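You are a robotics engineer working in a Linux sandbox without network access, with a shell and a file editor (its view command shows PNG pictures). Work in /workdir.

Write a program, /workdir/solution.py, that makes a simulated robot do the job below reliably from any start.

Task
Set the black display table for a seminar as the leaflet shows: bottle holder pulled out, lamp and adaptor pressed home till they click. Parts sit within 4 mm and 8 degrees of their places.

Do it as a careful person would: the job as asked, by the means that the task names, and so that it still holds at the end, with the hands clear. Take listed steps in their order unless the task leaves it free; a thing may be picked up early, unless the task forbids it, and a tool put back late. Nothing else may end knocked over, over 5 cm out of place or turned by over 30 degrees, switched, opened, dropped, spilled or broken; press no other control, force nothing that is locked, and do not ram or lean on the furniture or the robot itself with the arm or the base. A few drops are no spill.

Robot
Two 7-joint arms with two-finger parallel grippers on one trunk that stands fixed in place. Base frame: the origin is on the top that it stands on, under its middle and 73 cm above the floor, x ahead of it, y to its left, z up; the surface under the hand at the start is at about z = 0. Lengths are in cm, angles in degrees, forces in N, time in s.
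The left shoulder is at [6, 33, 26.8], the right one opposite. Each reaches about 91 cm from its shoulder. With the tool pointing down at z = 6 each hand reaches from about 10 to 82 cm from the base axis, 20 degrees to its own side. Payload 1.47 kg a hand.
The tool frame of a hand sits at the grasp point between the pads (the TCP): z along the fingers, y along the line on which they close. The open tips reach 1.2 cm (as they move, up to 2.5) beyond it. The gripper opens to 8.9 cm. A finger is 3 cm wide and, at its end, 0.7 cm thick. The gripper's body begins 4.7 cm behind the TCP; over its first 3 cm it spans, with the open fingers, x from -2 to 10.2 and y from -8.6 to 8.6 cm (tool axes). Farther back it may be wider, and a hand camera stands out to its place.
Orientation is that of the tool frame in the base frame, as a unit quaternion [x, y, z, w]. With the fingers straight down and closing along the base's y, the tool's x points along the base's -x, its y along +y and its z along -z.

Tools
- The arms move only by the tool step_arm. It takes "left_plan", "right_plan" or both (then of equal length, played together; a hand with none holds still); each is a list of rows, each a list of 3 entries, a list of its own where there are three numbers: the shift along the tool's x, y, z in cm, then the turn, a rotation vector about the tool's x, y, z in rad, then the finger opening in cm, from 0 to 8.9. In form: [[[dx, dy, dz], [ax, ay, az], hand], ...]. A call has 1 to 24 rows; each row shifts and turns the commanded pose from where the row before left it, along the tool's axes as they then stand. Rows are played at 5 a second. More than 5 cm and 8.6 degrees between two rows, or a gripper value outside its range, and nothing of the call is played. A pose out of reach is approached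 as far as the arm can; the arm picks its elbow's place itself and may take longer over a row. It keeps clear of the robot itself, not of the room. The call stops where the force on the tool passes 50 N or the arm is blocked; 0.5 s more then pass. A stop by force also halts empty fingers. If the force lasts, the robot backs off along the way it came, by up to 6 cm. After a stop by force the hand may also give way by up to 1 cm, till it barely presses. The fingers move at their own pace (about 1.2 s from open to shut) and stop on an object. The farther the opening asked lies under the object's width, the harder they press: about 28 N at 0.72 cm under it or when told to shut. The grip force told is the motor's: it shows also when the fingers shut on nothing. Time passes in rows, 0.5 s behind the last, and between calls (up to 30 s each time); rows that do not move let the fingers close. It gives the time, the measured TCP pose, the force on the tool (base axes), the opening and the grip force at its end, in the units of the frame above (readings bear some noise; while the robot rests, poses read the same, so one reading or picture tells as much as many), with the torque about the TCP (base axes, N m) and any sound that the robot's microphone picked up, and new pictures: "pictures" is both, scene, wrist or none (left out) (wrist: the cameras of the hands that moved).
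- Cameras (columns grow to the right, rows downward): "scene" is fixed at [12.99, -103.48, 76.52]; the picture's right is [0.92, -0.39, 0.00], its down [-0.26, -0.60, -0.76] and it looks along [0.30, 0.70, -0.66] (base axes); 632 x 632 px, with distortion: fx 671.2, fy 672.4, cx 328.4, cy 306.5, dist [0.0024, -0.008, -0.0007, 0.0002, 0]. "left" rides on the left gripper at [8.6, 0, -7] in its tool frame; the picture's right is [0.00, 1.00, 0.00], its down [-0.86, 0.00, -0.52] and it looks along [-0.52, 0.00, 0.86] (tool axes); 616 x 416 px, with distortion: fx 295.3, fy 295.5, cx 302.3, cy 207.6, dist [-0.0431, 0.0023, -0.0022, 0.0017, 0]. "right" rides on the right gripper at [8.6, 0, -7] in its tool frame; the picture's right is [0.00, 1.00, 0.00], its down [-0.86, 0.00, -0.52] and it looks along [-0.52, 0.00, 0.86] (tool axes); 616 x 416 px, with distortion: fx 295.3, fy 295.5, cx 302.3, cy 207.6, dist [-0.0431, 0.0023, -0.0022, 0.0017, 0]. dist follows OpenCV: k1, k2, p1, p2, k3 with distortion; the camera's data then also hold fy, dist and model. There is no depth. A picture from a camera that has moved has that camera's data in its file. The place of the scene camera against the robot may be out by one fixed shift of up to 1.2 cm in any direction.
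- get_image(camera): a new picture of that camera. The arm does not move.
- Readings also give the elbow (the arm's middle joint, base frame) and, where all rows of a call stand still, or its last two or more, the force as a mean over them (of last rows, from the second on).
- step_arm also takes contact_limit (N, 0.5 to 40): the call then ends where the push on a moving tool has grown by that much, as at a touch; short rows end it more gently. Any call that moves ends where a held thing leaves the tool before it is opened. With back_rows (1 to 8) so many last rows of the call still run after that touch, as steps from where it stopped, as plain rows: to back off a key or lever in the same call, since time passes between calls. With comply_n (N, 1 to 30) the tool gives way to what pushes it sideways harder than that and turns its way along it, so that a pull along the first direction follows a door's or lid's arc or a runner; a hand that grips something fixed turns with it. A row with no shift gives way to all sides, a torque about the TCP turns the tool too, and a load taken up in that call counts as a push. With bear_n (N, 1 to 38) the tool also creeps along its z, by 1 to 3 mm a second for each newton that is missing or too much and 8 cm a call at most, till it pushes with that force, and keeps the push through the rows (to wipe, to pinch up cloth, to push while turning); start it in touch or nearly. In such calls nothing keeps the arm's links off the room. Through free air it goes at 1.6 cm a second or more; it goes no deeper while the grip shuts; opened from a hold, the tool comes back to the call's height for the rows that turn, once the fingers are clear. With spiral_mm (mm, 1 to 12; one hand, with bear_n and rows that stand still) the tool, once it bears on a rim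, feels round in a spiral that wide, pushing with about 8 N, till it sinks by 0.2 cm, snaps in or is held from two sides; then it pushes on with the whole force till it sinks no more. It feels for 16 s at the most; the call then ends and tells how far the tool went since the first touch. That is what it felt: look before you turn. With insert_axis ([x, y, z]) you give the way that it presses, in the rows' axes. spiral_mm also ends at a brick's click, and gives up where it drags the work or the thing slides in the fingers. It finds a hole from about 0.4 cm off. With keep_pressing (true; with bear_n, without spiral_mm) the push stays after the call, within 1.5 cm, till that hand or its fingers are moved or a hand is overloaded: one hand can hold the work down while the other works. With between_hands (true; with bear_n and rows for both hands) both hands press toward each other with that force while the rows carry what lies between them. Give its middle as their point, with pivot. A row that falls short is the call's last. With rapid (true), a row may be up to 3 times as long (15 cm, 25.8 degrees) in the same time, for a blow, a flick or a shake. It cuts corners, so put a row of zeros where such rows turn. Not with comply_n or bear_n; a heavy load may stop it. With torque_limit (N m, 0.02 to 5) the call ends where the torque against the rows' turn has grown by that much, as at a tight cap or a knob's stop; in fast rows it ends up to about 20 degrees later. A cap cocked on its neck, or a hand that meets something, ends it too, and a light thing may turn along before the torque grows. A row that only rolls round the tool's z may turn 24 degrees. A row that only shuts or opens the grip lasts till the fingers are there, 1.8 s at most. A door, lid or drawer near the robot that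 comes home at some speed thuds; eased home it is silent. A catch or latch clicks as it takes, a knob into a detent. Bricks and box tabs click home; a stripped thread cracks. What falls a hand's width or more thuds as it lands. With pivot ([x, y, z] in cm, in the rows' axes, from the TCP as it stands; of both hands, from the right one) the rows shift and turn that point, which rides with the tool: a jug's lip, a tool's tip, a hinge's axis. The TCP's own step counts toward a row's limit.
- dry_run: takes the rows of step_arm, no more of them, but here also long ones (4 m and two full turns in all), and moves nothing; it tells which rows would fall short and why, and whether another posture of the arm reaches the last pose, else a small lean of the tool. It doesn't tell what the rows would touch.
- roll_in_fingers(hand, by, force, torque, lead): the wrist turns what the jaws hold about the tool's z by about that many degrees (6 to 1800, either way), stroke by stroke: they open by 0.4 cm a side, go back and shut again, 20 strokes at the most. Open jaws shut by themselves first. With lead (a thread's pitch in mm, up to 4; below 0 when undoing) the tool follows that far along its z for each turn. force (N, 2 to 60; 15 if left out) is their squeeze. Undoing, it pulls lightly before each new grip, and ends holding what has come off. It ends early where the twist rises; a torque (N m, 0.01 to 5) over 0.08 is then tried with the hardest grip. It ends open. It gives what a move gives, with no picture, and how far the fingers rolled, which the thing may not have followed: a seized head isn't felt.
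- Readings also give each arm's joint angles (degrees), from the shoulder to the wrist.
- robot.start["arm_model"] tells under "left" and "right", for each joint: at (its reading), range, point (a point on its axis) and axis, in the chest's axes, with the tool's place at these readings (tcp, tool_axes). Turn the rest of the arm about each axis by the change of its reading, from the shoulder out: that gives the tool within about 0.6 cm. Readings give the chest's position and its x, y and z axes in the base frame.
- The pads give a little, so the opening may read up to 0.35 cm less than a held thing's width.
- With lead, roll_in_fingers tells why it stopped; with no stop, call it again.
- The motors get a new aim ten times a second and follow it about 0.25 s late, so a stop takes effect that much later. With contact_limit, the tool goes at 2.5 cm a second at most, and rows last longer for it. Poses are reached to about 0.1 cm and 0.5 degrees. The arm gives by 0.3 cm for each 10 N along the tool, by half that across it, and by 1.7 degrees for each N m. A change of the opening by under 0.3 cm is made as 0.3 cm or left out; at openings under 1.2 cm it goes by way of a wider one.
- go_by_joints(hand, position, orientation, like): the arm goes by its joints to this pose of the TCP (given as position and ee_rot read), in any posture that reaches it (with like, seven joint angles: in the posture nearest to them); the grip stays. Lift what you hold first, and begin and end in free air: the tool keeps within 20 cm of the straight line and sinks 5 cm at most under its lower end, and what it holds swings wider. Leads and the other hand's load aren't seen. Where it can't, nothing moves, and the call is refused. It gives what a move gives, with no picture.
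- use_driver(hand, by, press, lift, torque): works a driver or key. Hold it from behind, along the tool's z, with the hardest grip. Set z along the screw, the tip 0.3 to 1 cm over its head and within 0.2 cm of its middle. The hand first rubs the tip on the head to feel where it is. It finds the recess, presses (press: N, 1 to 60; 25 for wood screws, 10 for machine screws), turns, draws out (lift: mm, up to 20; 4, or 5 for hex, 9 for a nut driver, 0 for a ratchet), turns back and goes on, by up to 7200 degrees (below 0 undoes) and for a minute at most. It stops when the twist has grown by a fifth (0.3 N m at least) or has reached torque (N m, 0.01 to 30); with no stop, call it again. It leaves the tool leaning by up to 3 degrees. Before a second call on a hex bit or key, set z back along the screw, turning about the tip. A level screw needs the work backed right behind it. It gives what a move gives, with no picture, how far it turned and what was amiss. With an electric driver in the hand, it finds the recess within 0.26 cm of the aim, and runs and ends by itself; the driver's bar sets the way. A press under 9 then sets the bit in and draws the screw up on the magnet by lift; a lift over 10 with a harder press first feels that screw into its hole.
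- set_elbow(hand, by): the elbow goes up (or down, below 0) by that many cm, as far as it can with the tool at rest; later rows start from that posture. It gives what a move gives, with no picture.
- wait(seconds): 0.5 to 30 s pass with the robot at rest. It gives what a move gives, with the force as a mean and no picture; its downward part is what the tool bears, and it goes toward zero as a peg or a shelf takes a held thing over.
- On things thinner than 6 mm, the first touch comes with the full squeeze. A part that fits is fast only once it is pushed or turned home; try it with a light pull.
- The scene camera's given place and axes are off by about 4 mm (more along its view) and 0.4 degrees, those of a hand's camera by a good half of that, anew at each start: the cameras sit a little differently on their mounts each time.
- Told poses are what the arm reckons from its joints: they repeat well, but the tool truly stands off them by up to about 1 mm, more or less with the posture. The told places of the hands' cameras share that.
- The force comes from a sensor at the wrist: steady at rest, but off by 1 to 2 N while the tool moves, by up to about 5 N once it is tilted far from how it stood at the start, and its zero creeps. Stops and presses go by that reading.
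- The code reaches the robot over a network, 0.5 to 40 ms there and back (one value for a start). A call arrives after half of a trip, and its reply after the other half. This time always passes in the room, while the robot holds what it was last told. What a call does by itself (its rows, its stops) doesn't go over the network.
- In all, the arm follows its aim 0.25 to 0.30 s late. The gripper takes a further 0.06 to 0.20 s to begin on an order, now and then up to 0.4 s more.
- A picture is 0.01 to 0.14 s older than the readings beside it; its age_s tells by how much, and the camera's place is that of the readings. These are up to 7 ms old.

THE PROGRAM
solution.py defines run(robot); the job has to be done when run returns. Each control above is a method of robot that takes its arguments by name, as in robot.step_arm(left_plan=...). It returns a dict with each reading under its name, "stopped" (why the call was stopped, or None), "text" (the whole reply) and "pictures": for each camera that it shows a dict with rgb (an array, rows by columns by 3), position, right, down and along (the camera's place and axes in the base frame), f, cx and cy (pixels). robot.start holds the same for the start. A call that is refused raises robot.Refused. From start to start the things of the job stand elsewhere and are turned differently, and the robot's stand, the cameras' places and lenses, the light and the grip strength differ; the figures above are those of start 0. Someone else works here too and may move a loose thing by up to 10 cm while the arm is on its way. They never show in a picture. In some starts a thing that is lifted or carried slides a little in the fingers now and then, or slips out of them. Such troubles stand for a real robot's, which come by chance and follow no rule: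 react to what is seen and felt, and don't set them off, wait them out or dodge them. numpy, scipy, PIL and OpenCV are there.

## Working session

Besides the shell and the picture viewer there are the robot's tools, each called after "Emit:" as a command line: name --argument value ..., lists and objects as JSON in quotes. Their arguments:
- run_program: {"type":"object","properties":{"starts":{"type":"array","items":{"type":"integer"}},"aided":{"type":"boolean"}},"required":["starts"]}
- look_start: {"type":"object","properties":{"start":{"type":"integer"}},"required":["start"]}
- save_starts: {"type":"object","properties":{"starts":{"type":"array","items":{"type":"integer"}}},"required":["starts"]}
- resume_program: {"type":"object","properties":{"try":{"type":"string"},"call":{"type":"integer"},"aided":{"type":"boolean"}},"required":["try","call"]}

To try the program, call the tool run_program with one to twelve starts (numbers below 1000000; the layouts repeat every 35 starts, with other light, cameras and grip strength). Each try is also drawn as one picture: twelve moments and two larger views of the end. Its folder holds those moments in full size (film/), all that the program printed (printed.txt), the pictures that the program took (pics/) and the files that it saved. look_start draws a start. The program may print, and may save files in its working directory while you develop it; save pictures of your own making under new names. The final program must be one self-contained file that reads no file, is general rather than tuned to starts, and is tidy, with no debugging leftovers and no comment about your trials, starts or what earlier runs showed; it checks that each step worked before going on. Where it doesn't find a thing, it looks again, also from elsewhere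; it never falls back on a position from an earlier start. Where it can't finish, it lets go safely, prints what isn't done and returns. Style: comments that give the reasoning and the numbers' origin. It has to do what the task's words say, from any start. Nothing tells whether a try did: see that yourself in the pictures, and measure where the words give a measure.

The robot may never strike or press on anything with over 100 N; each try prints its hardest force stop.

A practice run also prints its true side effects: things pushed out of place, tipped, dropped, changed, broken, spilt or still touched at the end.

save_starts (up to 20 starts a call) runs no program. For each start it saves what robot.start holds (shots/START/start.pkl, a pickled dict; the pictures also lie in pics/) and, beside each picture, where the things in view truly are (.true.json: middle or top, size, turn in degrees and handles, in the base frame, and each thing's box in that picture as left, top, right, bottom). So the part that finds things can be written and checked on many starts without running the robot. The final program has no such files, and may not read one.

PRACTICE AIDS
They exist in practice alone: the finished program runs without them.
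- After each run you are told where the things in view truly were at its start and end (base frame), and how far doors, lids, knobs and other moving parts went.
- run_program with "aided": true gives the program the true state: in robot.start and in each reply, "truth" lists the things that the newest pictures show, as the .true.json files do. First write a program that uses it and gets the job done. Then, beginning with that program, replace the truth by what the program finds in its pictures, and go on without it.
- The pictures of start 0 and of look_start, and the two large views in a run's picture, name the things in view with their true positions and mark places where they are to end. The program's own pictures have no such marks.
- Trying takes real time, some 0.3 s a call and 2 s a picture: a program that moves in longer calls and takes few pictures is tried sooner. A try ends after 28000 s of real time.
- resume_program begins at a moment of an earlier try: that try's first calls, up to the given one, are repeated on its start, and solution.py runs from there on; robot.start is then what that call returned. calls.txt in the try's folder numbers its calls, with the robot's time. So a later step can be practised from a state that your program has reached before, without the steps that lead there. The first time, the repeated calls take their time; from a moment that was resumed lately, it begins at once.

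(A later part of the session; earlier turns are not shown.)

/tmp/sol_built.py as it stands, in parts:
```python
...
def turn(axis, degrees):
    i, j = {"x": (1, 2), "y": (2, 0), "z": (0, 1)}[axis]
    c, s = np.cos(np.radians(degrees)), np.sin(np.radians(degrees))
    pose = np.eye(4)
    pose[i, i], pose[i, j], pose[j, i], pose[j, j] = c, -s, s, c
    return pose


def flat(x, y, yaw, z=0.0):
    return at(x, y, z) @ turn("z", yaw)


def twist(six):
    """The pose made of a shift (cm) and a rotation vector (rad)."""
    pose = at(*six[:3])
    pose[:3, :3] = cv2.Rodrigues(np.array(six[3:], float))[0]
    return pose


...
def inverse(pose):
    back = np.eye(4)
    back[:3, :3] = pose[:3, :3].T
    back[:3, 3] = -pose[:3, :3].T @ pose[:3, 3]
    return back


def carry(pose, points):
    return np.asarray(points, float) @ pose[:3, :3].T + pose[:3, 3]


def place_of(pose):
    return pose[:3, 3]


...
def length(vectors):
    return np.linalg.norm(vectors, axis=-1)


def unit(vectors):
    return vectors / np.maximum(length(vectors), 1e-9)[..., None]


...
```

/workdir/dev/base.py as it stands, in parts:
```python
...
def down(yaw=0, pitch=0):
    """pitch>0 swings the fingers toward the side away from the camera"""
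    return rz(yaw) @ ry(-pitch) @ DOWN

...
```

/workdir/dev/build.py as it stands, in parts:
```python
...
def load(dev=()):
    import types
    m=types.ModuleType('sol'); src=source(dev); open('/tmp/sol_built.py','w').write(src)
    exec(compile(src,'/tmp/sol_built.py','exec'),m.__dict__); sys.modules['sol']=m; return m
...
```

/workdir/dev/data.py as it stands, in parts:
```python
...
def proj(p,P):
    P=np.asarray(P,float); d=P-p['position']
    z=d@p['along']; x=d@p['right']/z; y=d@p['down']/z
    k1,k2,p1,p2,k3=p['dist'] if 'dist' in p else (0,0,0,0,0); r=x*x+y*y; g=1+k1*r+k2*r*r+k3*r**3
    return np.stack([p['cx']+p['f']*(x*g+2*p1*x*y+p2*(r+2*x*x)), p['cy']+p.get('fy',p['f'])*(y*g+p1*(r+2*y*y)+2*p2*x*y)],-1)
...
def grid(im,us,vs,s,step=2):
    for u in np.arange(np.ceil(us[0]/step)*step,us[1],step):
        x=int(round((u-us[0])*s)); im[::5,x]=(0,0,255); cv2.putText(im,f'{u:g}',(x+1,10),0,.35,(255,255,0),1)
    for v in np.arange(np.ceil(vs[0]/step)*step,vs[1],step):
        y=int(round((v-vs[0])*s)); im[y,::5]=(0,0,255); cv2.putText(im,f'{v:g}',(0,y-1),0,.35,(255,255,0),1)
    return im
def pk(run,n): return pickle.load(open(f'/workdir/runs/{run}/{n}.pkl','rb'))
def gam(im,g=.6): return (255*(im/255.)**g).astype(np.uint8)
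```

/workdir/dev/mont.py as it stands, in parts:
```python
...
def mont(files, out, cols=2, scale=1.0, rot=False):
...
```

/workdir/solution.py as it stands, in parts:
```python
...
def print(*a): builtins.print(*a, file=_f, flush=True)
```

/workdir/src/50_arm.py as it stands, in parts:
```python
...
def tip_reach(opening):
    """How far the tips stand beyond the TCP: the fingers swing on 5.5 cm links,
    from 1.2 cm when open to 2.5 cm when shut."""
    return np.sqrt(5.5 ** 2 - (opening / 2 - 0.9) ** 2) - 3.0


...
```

View /workdir/v/a.png

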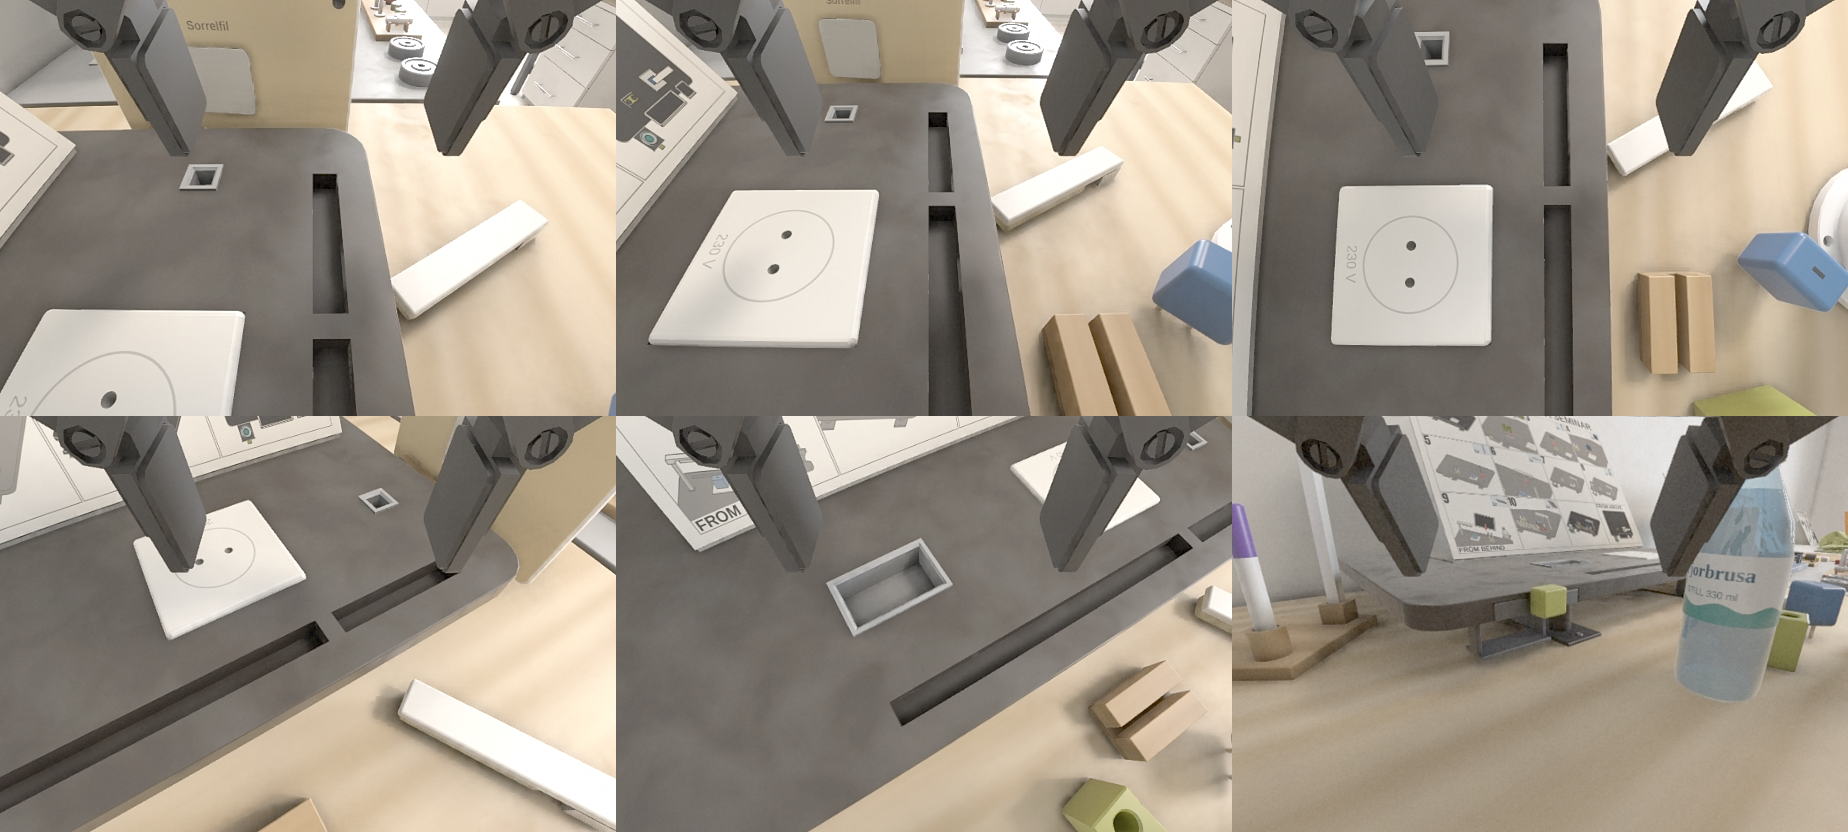

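```bash
cd /workdir; cat > src/20_shapes.py <<'E'
# ---------------------------------------------------------------------------
# Shapes: what a thing looks like (pieces, marks) and what room it takes (boxes)
# ---------------------------------------------------------------------------

def box_corners(low, high):
    return np.array(list(itertools.product(*zip(low, high))), float)


def ring(radius, z, x=0.0, y=0.0, count=24):
    angle = np.linspace(0, 2 * np.pi, count, endpoint=False)
    return np.column_stack([x + radius * np.cos(angle), y + radius * np.sin(angle), np.full(count, z)])


def oblong(x, y, z, deep, wide):
    """The corners of a level rectangle about (x, y), anticlockwise."""
    return np.array([(x + i * deep / 2, y + j * wide / 2, z) for i, j in ((-1, -1), (1, -1), (1, 1), (-1, 1))])


def along(corners, spacing, closed=True):
    """Evenly spaced points on a polyline, with its direction there and each point's leg."""
    if closed:
        corners = np.vstack([corners, corners[:1]])
    legs = np.diff(corners, axis=0)
    ends = np.cumsum(length(legs))
    count = max(2, int(round(ends[-1] / spacing)))
    way = (np.arange(count) + 0.5) * ends[-1] / count
    leg = np.searchsorted(ends, way)
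    directions = unit(legs[leg])
    return corners[leg + 1] - (ends[leg] - way)[:, None] * directions, directions, leg


class Piece:
    """A convex piece of a thing: the hull of its corners, with edges rounded by radius."""

    def __init__(self, corners, paint=None, radius=0.0):
        self.corners, self.paint, self.radius = np.array(corners, float), paint, radius

    @classmethod
    def box(cls, low, high, paint=None, radius=0.0):
        return cls(box_corners(np.add(low, radius), np.subtract(high, radius)), paint, radius)


class Mark:
    """A line on a face, anticlockwise about the face's normal. paint is the colour on
    its left, or 'light' or 'dark' if that side is just the lighter or darker one."""

    def __init__(self, corners, paint=None, normal=UP, closed=True):
        self.corners, self.paint = np.array(corners, float), paint
        self.normal, self.closed = np.array(normal, float), closed


class Lines:
    """Points on the lines that a camera sees of a shape, in the shape's frame."""

    def __init__(self, points, directions, outward, paints, sources):
        self.points, self.directions, self.outward = points, directions, outward
        self.paints, self.sources = paints, sources

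    def only(self, keep):
        return Lines(self.points[keep], self.directions[keep], self.outward[keep],
                     self.paints[keep], self.sources[keep])

    def __len__(self):
        return len(self.points)


class Shape:
    def __init__(self, pieces=(), marks=(), spacing=0.3):
        self.pieces, self.marks, self.spacing = list(pieces), list(marks), spacing
        self.middle = np.vstack([part.corners for part in self.pieces + self.marks]).mean(axis=0)

    def lines(self, eye, coarser=1.0):
        """The pieces' outlines and the marks that face the eye."""
        spacing = self.spacing * coarser
        ahead = unit(self.middle - eye)
        across = unit(np.cross(ahead, np.eye(3)[np.argmin(np.abs(ahead))]))
        screen = np.array([across, np.cross(ahead, across)]).T

        def on_screen(points):
            return (points - eye) @ screen / np.maximum((points - eye) @ ahead, 0.5)[:, None]

        found, hulls = [], []
        for piece in self.pieces:
            order = cv2.convexHull(on_screen(piece.corners).astype(np.float32), returnPoints=False).ravel()
            rim = piece.corners[order]
            points, directions, _ = along(rim, spacing)
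            outward = unit(np.cross(directions, points - eye))
            outward *= np.sign(((points - piece.corners.mean(axis=0)) * outward).sum(axis=1))[:, None]
            found.append([points + piece.radius * outward, directions, outward, piece.paint])
            grown = np.vstack([rim, found[-1][0]])
            hulls.append(cv2.convexHull(on_screen(grown).astype(np.float32))[:, 0])
        # Where two pieces overlap in the picture, neither shows an outline.
        for i, part in enumerate(found):
            spots = on_screen(part[0] + 0.1 * part[2])
            free = np.ones(len(spots), bool)
            for hull in hulls[:i] + hulls[i + 1:]:
                side, reach = np.roll(hull, -1, axis=0) - hull, spots[:, None] - hull
                free &= (side[:, 0] * reach[..., 1] - side[:, 1] * reach[..., 0] < 0).any(axis=1)
            part[:3] = [column[free] for column in part[:3]]
        for mark in self.marks:
            points, directions, _ = along(mark.corners, spacing, mark.closed)
            facing = unit(eye - points) @ mark.normal > 0.25
            found.append([points[facing], directions[facing],
                          np.cross(directions[facing], mark.normal), mark.paint])
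        return Lines(*(np.vstack([part[i] for part in found]) for i in range(3)),
                     np.concatenate([np.full(len(part[0]), part[3] or "", "U8") for part in found]),
                     np.concatenate([np.full(len(part[0]), i) for i, part in enumerate(found)]))


class Box:
    """A box from low to high in the frame pose, its upright edges rounded by corner."""

    def __init__(self, low, high, corner=0.0, pose=np.eye(4)):
        self.low, self.high = np.array(low, float), np.array(high, float)
        self.corner, self.pose = corner, pose

    def placed(self, pose):
        return Box(self.low, self.high, self.corner, pose @ self.pose)

    def hides(self, eye, points, margin=0.0):
        """Which of the points lie behind this box, seen from the eye."""
        back = inverse(self.pose)
        start = carry(back, eye)
        ray = carry(back, points) - start
        ray[np.abs(ray) < 1e-9] = 1e-9
        one, other = (self.low - margin - start) / ray, (self.high + margin - start) / ray
        enter, leave = np.minimum(one, other).max(axis=1), np.maximum(one, other).min(axis=1)
        return (enter < leave) & (leave > 0) & (enter < 1 - (0.05 + 2 * margin) / length(ray))

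    def spheres(self):
        """The box filled with spheres, for a thing that the hand carries."""
        size = self.high - self.low
        radius = max(min(size.min() / 2, 0.8), min(self.corner, size.min() / 2))
        steps = [np.linspace(low + radius, high - radius, int(np.ceil((high - low - 2 * radius) / 1.5 - 1e-6)) + 1)
                 for low, high in zip(self.low, self.high)]
        centres = carry(self.pose, list(itertools.product(*steps)))
        return np.column_stack([centres, np.full(len(centres), radius)])


class Obstacles:
    """Boxes, stacked so that many spheres can be tested against them at once."""

    def __init__(self, boxes):
        backs = np.array([at(*-(box.low + box.high) / 2) @ inverse(box.pose) for box in boxes])
        self.turns, self.shifts = backs[:, :3, :3].reshape(-1, 3).T, backs[:, :3, 3]
        self.corners = np.array([box.corner for box in boxes])
        self.halves = np.array([(box.high - box.low) / 2 - [box.corner, box.corner, 0] for box in boxes])

    def clearances(self, spheres):
        """Each sphere's distance from the nearest box; below 0 inside."""
        local = (spheres[:, :3] @ self.turns).reshape(len(spheres), -1, 3) + self.shifts
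        over = np.abs(local) - self.halves
        level = (np.hypot(np.maximum(over[..., 0], 0), np.maximum(over[..., 1], 0))
                 + np.minimum(over[..., :2].max(axis=-1), 0) - self.corners)
        distance = (np.hypot(np.maximum(level, 0), np.maximum(over[..., 2], 0))
                    + np.minimum(np.maximum(level, over[..., 2]), 0))
        return distance.min(axis=1) - spheres[:, 3]
E
cat > src/30_camera.py <<'E'
# ---------------------------------------------------------------------------
# Pictures, and fitting shapes to the edges in them
# ---------------------------------------------------------------------------

def step_up(value, low, high):
    return np.clip((value - low) / (high - low), 0, 1)


def paint_map(rgb, paint):
    """How well each pixel matches a colour, 0 to 1. Colour ratios are used, so that
    shade and exposure do not matter; rgb has been balanced to white."""
    red, green, blue = np.moveaxis(np.log(rgb + 6.0), -1, 0)
    if paint == "green":
        return step_up(green - red, -0.09, 0.0) * step_up(green - blue, 0.35, 0.6)
    if paint == "blue":
        return step_up(blue - red, 0.25, 0.55) * step_up(blue - green, 0.08, 0.2) * step_up(green - red, 0, 0.15)
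    if paint == "purple":
        return step_up(blue - green, 0.25, 0.5) * step_up(red - green, 0.03, 0.2)
    if paint == "teal":
        return step_up(green - red, 0.25, 0.55) * step_up(green - blue, -0.15, -0.03)
    if paint == "white":
        return step_up(np.hypot(red - blue, 2 * green - red - blue), 0.36, 0.2) * step_up(green, 4.0, 4.6)
    return step_up(green, 4.6, 3.9)  # black


def pick(image, pixels):
    """The image's values at sub-pixel places of any shape."""
    spots = pixels.reshape(-1, 2).astype(np.float32)
    # OpenCV takes maps of fewer than 32767 columns only.
    padded = np.resize(spots, (-(-len(spots) // 1024), 1024, 2))
    values = cv2.remap(image, padded, None, cv2.INTER_LINEAR, borderMode=cv2.BORDER_REPLICATE)
    return values.reshape(-1, *image.shape[2:])[:len(spots)].reshape(*pixels.shape[:-1], *image.shape[2:])


class Camera:
    """What is learned about one camera: the error of its mount and its colour cast."""

    def __init__(self):
        self.error = np.eye(4)
        self.gain = np.ones(3, np.float32)


def finger_boxes(opening):
    """The fingers and their links as they hide things from the hand's camera."""
    half, tip = opening / 2, tip_reach(opening)
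    boxes = []
    for side in (np.eye(4), turn("z", 180)):
        boxes += [Box((-1.7, half, tip - 1.4), (1.7, half + 0.85, tip + 0.12), pose=side),
                  Box((-1.75, half, tip - 4.0), (1.75, half + 1.45, tip - 1.1), pose=side),
                  Box((-1.9, half, -9), (1.9, half + 5, tip - 3.2), pose=side)]
    return boxes + [Box((-3.5, -5.4, -15), (3.0, 5.4, -4.2))]


class Shot:
    """One picture with its camera. tool and opening are given for a hand's camera."""

    def __init__(self, picture, camera, tool=None, opening=None):
        self.camera, self.tool = camera, tool
        self.raw = picture["rgb"]
        self.focal = np.array([picture["f"], picture.get("fy", picture["f"])])
        self.centre = np.array([picture["cx"], picture["cy"]])
        self.dist = np.array(picture.get("dist", np.zeros(5)), float)
        self.told = at(*picture["position"])
        self.told[:3, :3] = Rotation.from_matrix(
            np.column_stack([picture["right"], picture["down"], picture["along"]])).as_matrix()
        self.own = [] if tool is None else [box.placed(tool) for box in finger_boxes(opening)]
        self.smooth = cv2.GaussianBlur(self.raw.astype(np.float32), (0, 0), 0.6)
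        self.maps = {}

    @property
    def pose(self):
        return self.told @ self.camera.error

    @property
    def eye(self):
        return place_of(self.pose)

    def painted(self, paint):
        key = (paint, *self.camera.gain)
        if key not in self.maps:
            self.maps[key] = paint_map(self.smooth * self.camera.gain, paint).astype(np.float32)
        return self.maps[key]

    def project(self, points):
        local = carry(inverse(self.pose), points)
        # Far outside the picture the lens model folds back, so such rays are clipped.
        x, y = np.moveaxis(np.clip(local[..., :2] / np.maximum(local[..., 2:], 0.1), -1.8, 1.8), -1, 0)
        k1, k2, p1, p2, k3 = self.dist
        r2 = x * x + y * y
        radial = 1 + r2 * (k1 + r2 * (k2 + r2 * k3))
        return self.centre + self.focal * np.stack([x * radial + 2 * p1 * x * y + p2 * (r2 + 2 * x * x),
                                                    y * radial + 2 * p2 * x * y + p1 * (r2 + 2 * y * y)], axis=-1)

    def on_level(self, pixels, z):
        """Where the rays through these pixels meet the height z."""
        matrix = np.array([[self.focal[0], 0, self.centre[0]], [0, self.focal[1], self.centre[1]], [0, 0, 1]])
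        spots = cv2.undistortPoints(np.array(pixels, float).reshape(-1, 1, 2), matrix, self.dist)[:, 0]
        rays = np.column_stack([spots, np.ones(len(spots))]) @ self.pose[:3, :3].T
        return self.eye + rays * ((z - self.eye[2]) / np.minimum(rays[:, 2], -0.05))[:, None]

    def sees(self, points, boxes=(), border=4):
        """Which points are in the picture and not behind the fingers or the boxes."""
        points = np.atleast_2d(points)
        pixels = self.project(points)
        seen = ((pixels > border) & (pixels < np.array(self.raw.shape[1::-1]) - 1 - border)).all(axis=1)
        seen &= (points - self.eye) @ self.pose[:3, 2] > 2
        for box in self.own:
            seen &= ~box.hides(self.eye, points)
        for box in boxes:
            seen &= ~box.hides(self.eye, points, margin=0.15)
        return seen

    def lines(self, shape, pose, boxes=(), coarser=1.0):
        """The lines of the shape that this picture should show."""
        lines = shape.lines(carry(inverse(pose), self.eye), coarser)
        if not len(lines):
            return lines
        return lines.only(self.sees(carry(pose, lines.points + 0.02 * lines.outward), boxes))

    def draw(self, lines, pose):
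        """The lines' pixels, and unit vectors across them that point outward."""
        pixels = self.project(carry(pose, lines.points))
        onward = unit(self.project(carry(pose, lines.points + 0.02 * lines.directions)) - pixels)
        across = onward[:, ::-1] * [1, -1]
        outward = self.project(carry(pose, lines.points + 0.02 * lines.outward)) - pixels
        return pixels, across * np.where((across * outward).sum(axis=1) < 0, -1, 1)[:, None]

    def edge_strength(self, pixels, across, paints, reach):
        """Offsets across each line (pixels), and how much each looks like its edge."""
        offsets = np.arange(-reach - 2, reach + 2.1, 0.5)
        spots = pixels[:, None] + offsets[:, None] * across[:, None]
        sideways = 1.2 * across[:, None, ::-1] * [1, -1]
        colour = sum(pick(self.smooth, spots + k * sideways) for k in (-1, 0, 1)) / 3
        change = colour[:, 5:-3] - colour[:, 3:-5]
        # Contrast counts against the brightness there; 25 levels keep grain in the dark down.
        strength = length(change) / (length(colour[:, 1:-7] + colour[:, 7:-1]) / 2 + 25)
        for paint in set(paints) - {""}:
            rows = paints == paint
            if paint in ("light", "dark"):
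                strength[rows] *= (change[rows].sum(axis=-1) < 0) == (paint == "light")
            else:
                match = pick(self.painted(paint), spots[rows])
                strength[rows] *= 0.25 + 0.75 * np.clip(match[:, :-8] - match[:, 8:], 0, 1)
        return offsets[4:-4], strength

    def edges(self, pixels, across, paints, reach):
        """The best edge within reach across each line: its offset, and a weight 0 to 1."""
        offsets, strength = self.edge_strength(pixels, across, paints, reach + 0.5)
        before, middle, after = strength[:, :-2], strength[:, 1:-1], strength[:, 2:]
        offsets = offsets[1:-1]
        merit = np.sqrt(middle) * (middle >= before) * (middle > after) * np.exp(-0.5 * (offsets / reach) ** 2)
        best = (np.arange(len(pixels)), merit.argmax(axis=1))
        bend = np.minimum(before[best] - 2 * middle[best] + after[best], -1e-9)
        offset = offsets[best[1]] + 0.25 * np.clip((before[best] - after[best]) / bend, -1, 1)
        return offset, (merit[best] > 0) * step_up(middle[best], 0.015, 0.07)

    def slopes(self, points, across):
        """Pixels across each line for a cm along each base axis."""
        pixels = self.project(points)
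        return np.column_stack([((self.project(points + 0.01 * axis) - pixels) * across).sum(axis=1) * 100
                                for axis in np.eye(3)])


def lever(points, slopes, frame):
    """Pixels for each cm and rad by which the points move in that frame."""
    local, slopes = carry(inverse(frame), points), slopes @ frame[:3, :3]
    return np.hstack([slopes, np.cross(local, slopes)])
E
cat > dev/meas.py <<'E'
import sys; sys.path.insert(0,'/workdir/dev')
from data import *; from mont import *; import build
from scipy.optimize import least_squares
from scipy.spatial.transform import Rotation as Rot
S=build.load()
def mkshot(run,n,cams):
    d=pk(run,n); st=d['state']; p=d['pic']
    h=min(('left','right'),key=lambda h:np.linalg.norm(np.array(st[h+'_position'])-p['position']))
    T=S.at(*st[h+'_position']); T[:3,:3]=Rot.from_quat(st[h+'_ee_rot']).as_matrix()
    s=S.Shot(p,cams[h],T,st[h+'_opening']); s.hand=h; s.name=n; return s
def overlay(shot,shape,pose,boxes=(),scale=3,pad=25,g=.7,crop=True):
    L=shot.lines(shape,pose,boxes)
    im=gam(cv2.cvtColor(shot.raw,cv2.COLOR_RGB2BGR),g)
    if not len(L): return im[:50,:50]
    px,ac=shot.draw(L,pose)
    x0,y0=np.maximum(px.min(0)-pad,0).astype(int) if crop else (0,0); x1,y1=(px.max(0)+pad).astype(int) if crop else (9999,9999)
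    im=cv2.resize(im[y0:y1,x0:x1],None,fx=scale,fy=scale,interpolation=cv2.INTER_CUBIC)
    for p in px:
        cv2.circle(im,tuple(int(round(v*8)) for v in (p-[x0,y0]+.5)*scale-.5),8,(0,0,255),-1,cv2.LINE_AA,3)
    return im
E
cat > dev/m_table.py <<'E'
from meas import *
cams={h:S.Camera() for h in S.HANDS}
shots=[mkshot('007_start1',n,cams) for n in 'c0 c1 c2 c3 c4 c5 c6 s0 s1 s2 s3 lc0 lc1 lc2 lc3'.split()]
print(np.round(np.mean([S.inverse(s.tool)@s.told for s in shots if s.hand=='right'],0),4)); print(np.round(np.mean([S.inverse(s.tool)@s.told for s in shots if s.hand=='left'],0),4)); print(np.std([S.inverse(s.tool)@s.told for s in shots],0).round(4))
D=dict(px=39.6,py=-15.0,pd=4.2,pw=7.0,sx=40.0,sy=-32.0,sd=8.1,hs=.95,hr=.25,hx=40.0,hy=-32.0,lx=39.6,ly=-44.25,ld=2.1,ax=32.4,ay=-23.4,ad=1.45,aw=23.4,bx=32.4,by=-40.35,bd=1.45,bw=8.4,fx=29.7,ry=-49.2,ly2=5.4,yaw=0,zp=6.7,zl=6.7)
K=list(D)
def model(v):
    d=dict(zip(K,v))
    m=[S.Mark(S.oblong(d['px'],d['py'],d['zp'],d['pd'],d['pw']),'light'),S.Mark(S.oblong(d['lx'],d['ly'],d['zl'],d['ld'],d['ld']),'light'),
       S.Mark(S.ring(d['hr'],7.0,d['hx'],d['hy']+d['hs']),'dark'),S.Mark(S.ring(d['hr'],7.0,d['hx'],d['hy']-d['hs']),'dark'),
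       S.Mark(S.oblong(d['ax'],d['ay'],6.7,d['ad'],d['aw']),'dark'),S.Mark(S.oblong(d['bx'],d['by'],6.7,d['bd'],d['bw']),'dark'),
       S.Mark(S.oblong(d['sx'],d['sy'],6.85,d['sd'],d['sd']),'light')]
    return m,S.at(39.6,-30,0)@S.turn('z',d['yaw'])@S.at(-39.6,30,0)
def pts(v):
    m,T=model(v); out=[]
    for k in m:
        c=np.vstack([k.corners,k.corners[:1]]); n=1 if len(c)>6 else 14
        t=((np.arange(n)+.5)/n*.8+.1)[None,:,None]
        P=(c[:-1,None]*(1-t)+c[1:,None]*t).reshape(-1,3); d=np.repeat(S.unit(np.diff(c,axis=0)),n,0)
        out.append((P,d,np.cross(d,S.UP),np.full(len(P),k.paint,'U8'),np.full(len(P),len(out))))
    return S.Lines(*[np.concatenate([o[i] for o in out]) for i in range(5)]),T
v0=np.array([D[k] for k in K]); x=np.r_[v0,np.zeros(12+6*len(shots))]; nv=len(K)
told=[s.told.copy() for s in shots]
def setx(x):
    for i,h in enumerate(S.HANDS): cams[h].error=S.twist(x[nv+6*i:nv+6*i+6])
    for i,s in enumerate(shots): s.told=told[i]@S.twist(x[nv+12+6*i:nv+18+6*i])
sig=np.r_[np.full(nv,1.),np.tile([.3,.3,.3,.006,.006,.006],2),np.tile([.03,.03,.03,.001,.001,.001],len(shots))]; x0=x.copy()
for reach in (9,6,3,2,2):
    setx(x); L,T=pts(x[:nv]); obs=[]
    for s in shots:
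        see=s.sees(S.carry(T,L.points),[S.Box((16,-15,0),(23,-9,16.6)),S.Box((29.5,-57,0),(51,-53.5,15))]); l=L.only(see); px,ac=s.draw(l,T); o,w=s.edges(px,ac,l.paints,reach)
        if reach>3: w=w*~np.isin(l.sources,(2,3))
        obs.append((see,px+o[:,None]*ac,ac,w))
    def res(x,parts=False):
        setx(x); L,T=pts(x[:nv]); r=[]
        for s,(see,q,ac,w) in zip(shots,obs): r.append(((s.project(S.carry(T,L.points[see]))-q)*ac).sum(1)*w)
        if parts: return r
        r=np.concatenate(r); r=r/np.sqrt(np.sqrt(1+(r/.4)**2))
        return np.r_[r/1.0,(x-x0)/sig]
    x=least_squares(res,x,x_scale=sig,max_nfev=8).x
print({k:round(a,3) for k,a in zip(K,x.tolist())})
print(x[nv:nv+12].reshape(2,6)*[1,1,1,57.3,57.3,57.3])
for s,r,e in zip(shots,res(x,True),x[nv+12:].reshape(-1,6)): print(s.name,len(r),np.median(np.abs(r)).round(2),(e*[1,1,1,57.3,57.3,57.3]).round(2))
pickle.dump({h:c.error for h,c in cams.items()},open('/workdir/dev/cal1.pkl','wb'))
E
cd dev; python3 m_table.py
```

```text
[[-6.0000e-04 -8.5610e-01 -5.1680e-01  8.5655e+00]
 [ 1.0000e+00 -6.0000e-04 -1.0000e-04  3.3800e-02]
 [-2.0000e-04 -5.1680e-01  8.5610e-01 -6.9272e+00]
 [ 0.0000e+00  0.0000e+00  0.0000e+00  1.0000e+00]]
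[[-8.0000e-04 -8.5570e-01 -5.1750e-01  8.5562e+00]
 [ 1.0000e+00 -1.0000e-03 -0.0000e+00 -4.7000e-03]
 [-5.0000e-04 -5.1750e-01  8.5570e-01 -7.0016e+00]
 [ 0.0000e+00  0.0000e+00  0.0000e+00  1.0000e+00]]
[[0.0005 0.0006 0.0011 0.0489]
 [0.     0.0008 0.0011 0.0333]
 [0.0012 0.0011 0.0006 0.0365]
 [0.     0.     0.     0.    ]]
{'px': 39.622, 'py': -15.056, 'pd': 4.15, 'pw': 6.948, 'sx': 40.101, 'sy': -32.005, 'sd': 8.388, 'hs': 0.948, 'hr': 0.234, 'hx': 40.129, 'hy': -32.015, 'lx': 39.621, 'ly': -44.185, 'ld': 2.11, 'ax': 32.439, 'ay': -23.386, 'ad': 1.465, 'aw': 23.41, 'bx': 32.446, 'by': -40.333, 'bd': 1.458, 'bw': 8.427, 'fx': 29.7, 'ry': -49.2, 'ly2': 5.4, 'yaw': -0.001, 'zp': 6.888, 'zl': 6.9}
[[-0.01204068  0.07185196 -0.22394252 -0.17936598  0.04194434 -0.06068904]
 [ 0.14321389  0.05267734  0.03271281  0.06135239 -0.17162104  0.11157341]]
c0 292 0.09 [-0.03  0.01  0.02 -0.02 -0.04 -0.01]
c1 249 0.11 [ 0.    0.02 -0.   -0.04 -0.   -0.02]
c2 328 0.13 [ 0.02  0.    0.01 -0.    0.05  0.01]
c3 254 0.12 [ 0.    0.01  0.01  0.01  0.   -0.02]
c4 221 0.07 [-0.01 -0.03 -0.01  0.06 -0.02  0.01]
c5 240 0.1 [-0.   -0.02 -0.02  0.03  0.    0.01]
c6 153 0.09 [-0.02  0.01 -0.02 -0.02 -0.04  0.  ]
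s0 173 0.11 [ 0.01  0.01 -0.01 -0.03  0.01  0.01]
s1 240 0.09 [ 0.02  0.02  0.02 -0.04  0.01 -0.01]
s2 219 0.18 [-0.01 -0.03 -0.    0.03 -0.01  0.03]
s3 210 0.1 [ 0.02  0.    0.    0.01  0.02 -0.  ]
lc0 202 0.15 [ 0.01 -0.    0.01  0.01  0.03  0.01]
lc1 328 0.19 [-0.   -0.03 -0.02  0.04 -0.01 -0.02]
lc2 113 0.15 [ 0.01  0.03  0.01 -0.04  0.02 -0.01]
lc3 328 0.11 [-0.02  0.01 -0.   -0.02 -0.04  0.01]
```

```bash
cd /workdir/dev; cat >> meas.py <<'E'
def srect(s,o,u,v,us,vs,sc,g=.6,step=1):
    U,V=np.meshgrid(np.arange(us[0],us[1],1/sc),np.arange(vs[0],vs[1],1/sc))
    q=s.project(np.array(o)+U[...,None]*np.array(u)+V[...,None]*np.array(v)).astype(np.float32)
    return grid(gam(cv2.remap(cv2.cvtColor(s.raw,cv2.COLOR_RGB2BGR),q[...,0],q[...,1],cv2.INTER_CUBIC),g),us,vs,sc,step)
def cams1():
    cams={h:S.Camera() for h in S.HANDS}
    for h,e in pickle.load(open('/workdir/dev/cal1.pkl','rb')).items(): cams[h].error=e
    return cams
E
python3 - <<'E'
from meas import *
c=cams1(); ims=[]
def boost(im): return np.clip(im*1.8,0,255).astype(np.uint8)
s=mkshot('007_start1','s0',c); ims.append(boost(srect(s,[32.44,-44.54,6.7],[1,0,0],[0,0,-1],(-2,3),(-1,3),110,.6,.5)))
s=mkshot('007_start1','s1',c); ims.append(boost(srect(s,[32.44,-35.09,6.7],[1,0,0],[0,0,-1],(-2,3),(-1,3),110,.6,.5)))
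s=mkshot('007_start1','c6',c); ims.append(boost(srect(s,[32.44,-35.09,6.7],[1,0,0],[0,0,-1],(-2,3),(-1,3),110,.6,.5)))
# lamp head side
T=S.flat(22,-42.4,-150)
s=mkshot('007_start1','s1',c); ims.append(srect(s,S.carry(T,[0,-1.3,0]),T[:3,0],[0,0,-1],(-8,8),(-4,2),35))
s=mkshot('006_start1','g0',c); ims.append(srect(s,S.carry(T,[0,-1.3,0]),T[:3,0],[0,0,-1],(-8,8),(-4,2),35))
s=mkshot('007_start1','u0',c); ims.append(srect(s,[29.7,-3.6,0],[0,-1,0],[0,0,-1],(-10,8),(-9,1),30))
mont(ims,'../v/a.png',3,1)
E
```

```text
(no output)
```

View /workdir/v/a.png

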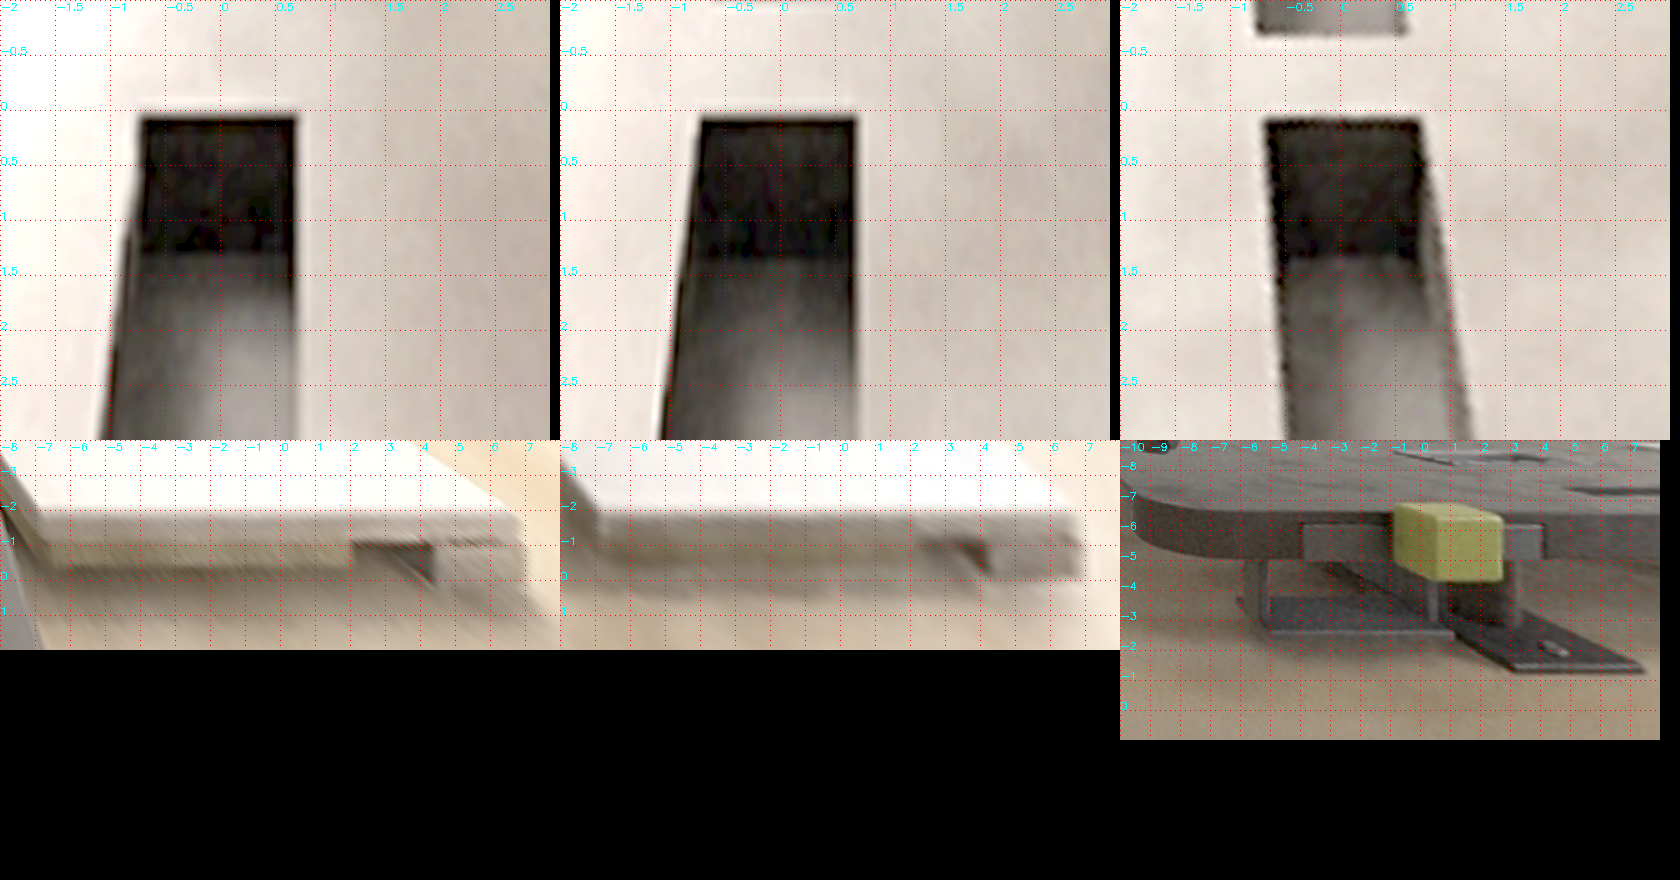

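```bash
cd /workdir/dev; python3 - <<'E'
from meas import *
c=cams1(); ims=[]
s=mkshot('006_start1','a0',c)
T=S.flat(19,-20.3,-170); ims.append(srect(s,S.carry(T,[0,0,4.4]),T[:3,0],-T[:3,1],(-4,4),(-3,3),55,1,.5))
T=S.flat(17.1,-31.3,-43); ims.append(srect(s,S.carry(T,[0,0,5.9]),T[:3,0],-T[:3,1],(-4,4),(-3,3),55,1,.5))
s=mkshot('005_start1','t1',c); ims.append(srect(s,[28.7,-3.6,7.2],[0,-1,0],[-1,0,0],(-3,4),(-3,3),55,1,.5))
s=mkshot('007_start1','u0',c); ims.append(srect(s,[27.9,-3.6,6.2],[0,-1,0],[0,0,-1],(-3,4),(-3,3),55,.7,.5))
def side(s,c0,us,vs,sc,g=.7):
    d=S.unit((np.array(c0)-s.eye)*[1,1,0]); return srect(s,c0,np.cross(d,S.UP),[0,0,-1],us,vs,sc,g)
ims2=[side(s,[19.5,-12,0],(-4,4),(-18,1),36)]
ims2.append(side(mkshot('006_start1','mast0',c),[19.5,-12,0],(-4,4),(-18,1),36))
ims2.append(side(mkshot('005_start1','b0',c),[19.5,-12,0],(-4,4),(-18,1),36))
ims2.append(side(s,[44.0,13.3,0],(-3,3),(-18,1),36))
ims2.append(side(mkshot('005_start1','m1',c),[44.0,13.3,0],(-3,3),(-18,1),36))
ims2.append(side(mkshot('005_start1','m1',c),[51.2,7.6,0],(-3,3),(-19,0),36))
a=np.hstack(ims); b=np.hstack(ims2); w=max(a.shape[1],b.shape[1])
cv2.imwrite('../v/a.png',np.vstack([np.pad(i,((0,0),(0,w-i.shape[1]),(0,0))) for i in (a,b)]))
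E
```

```text
(no output)
```

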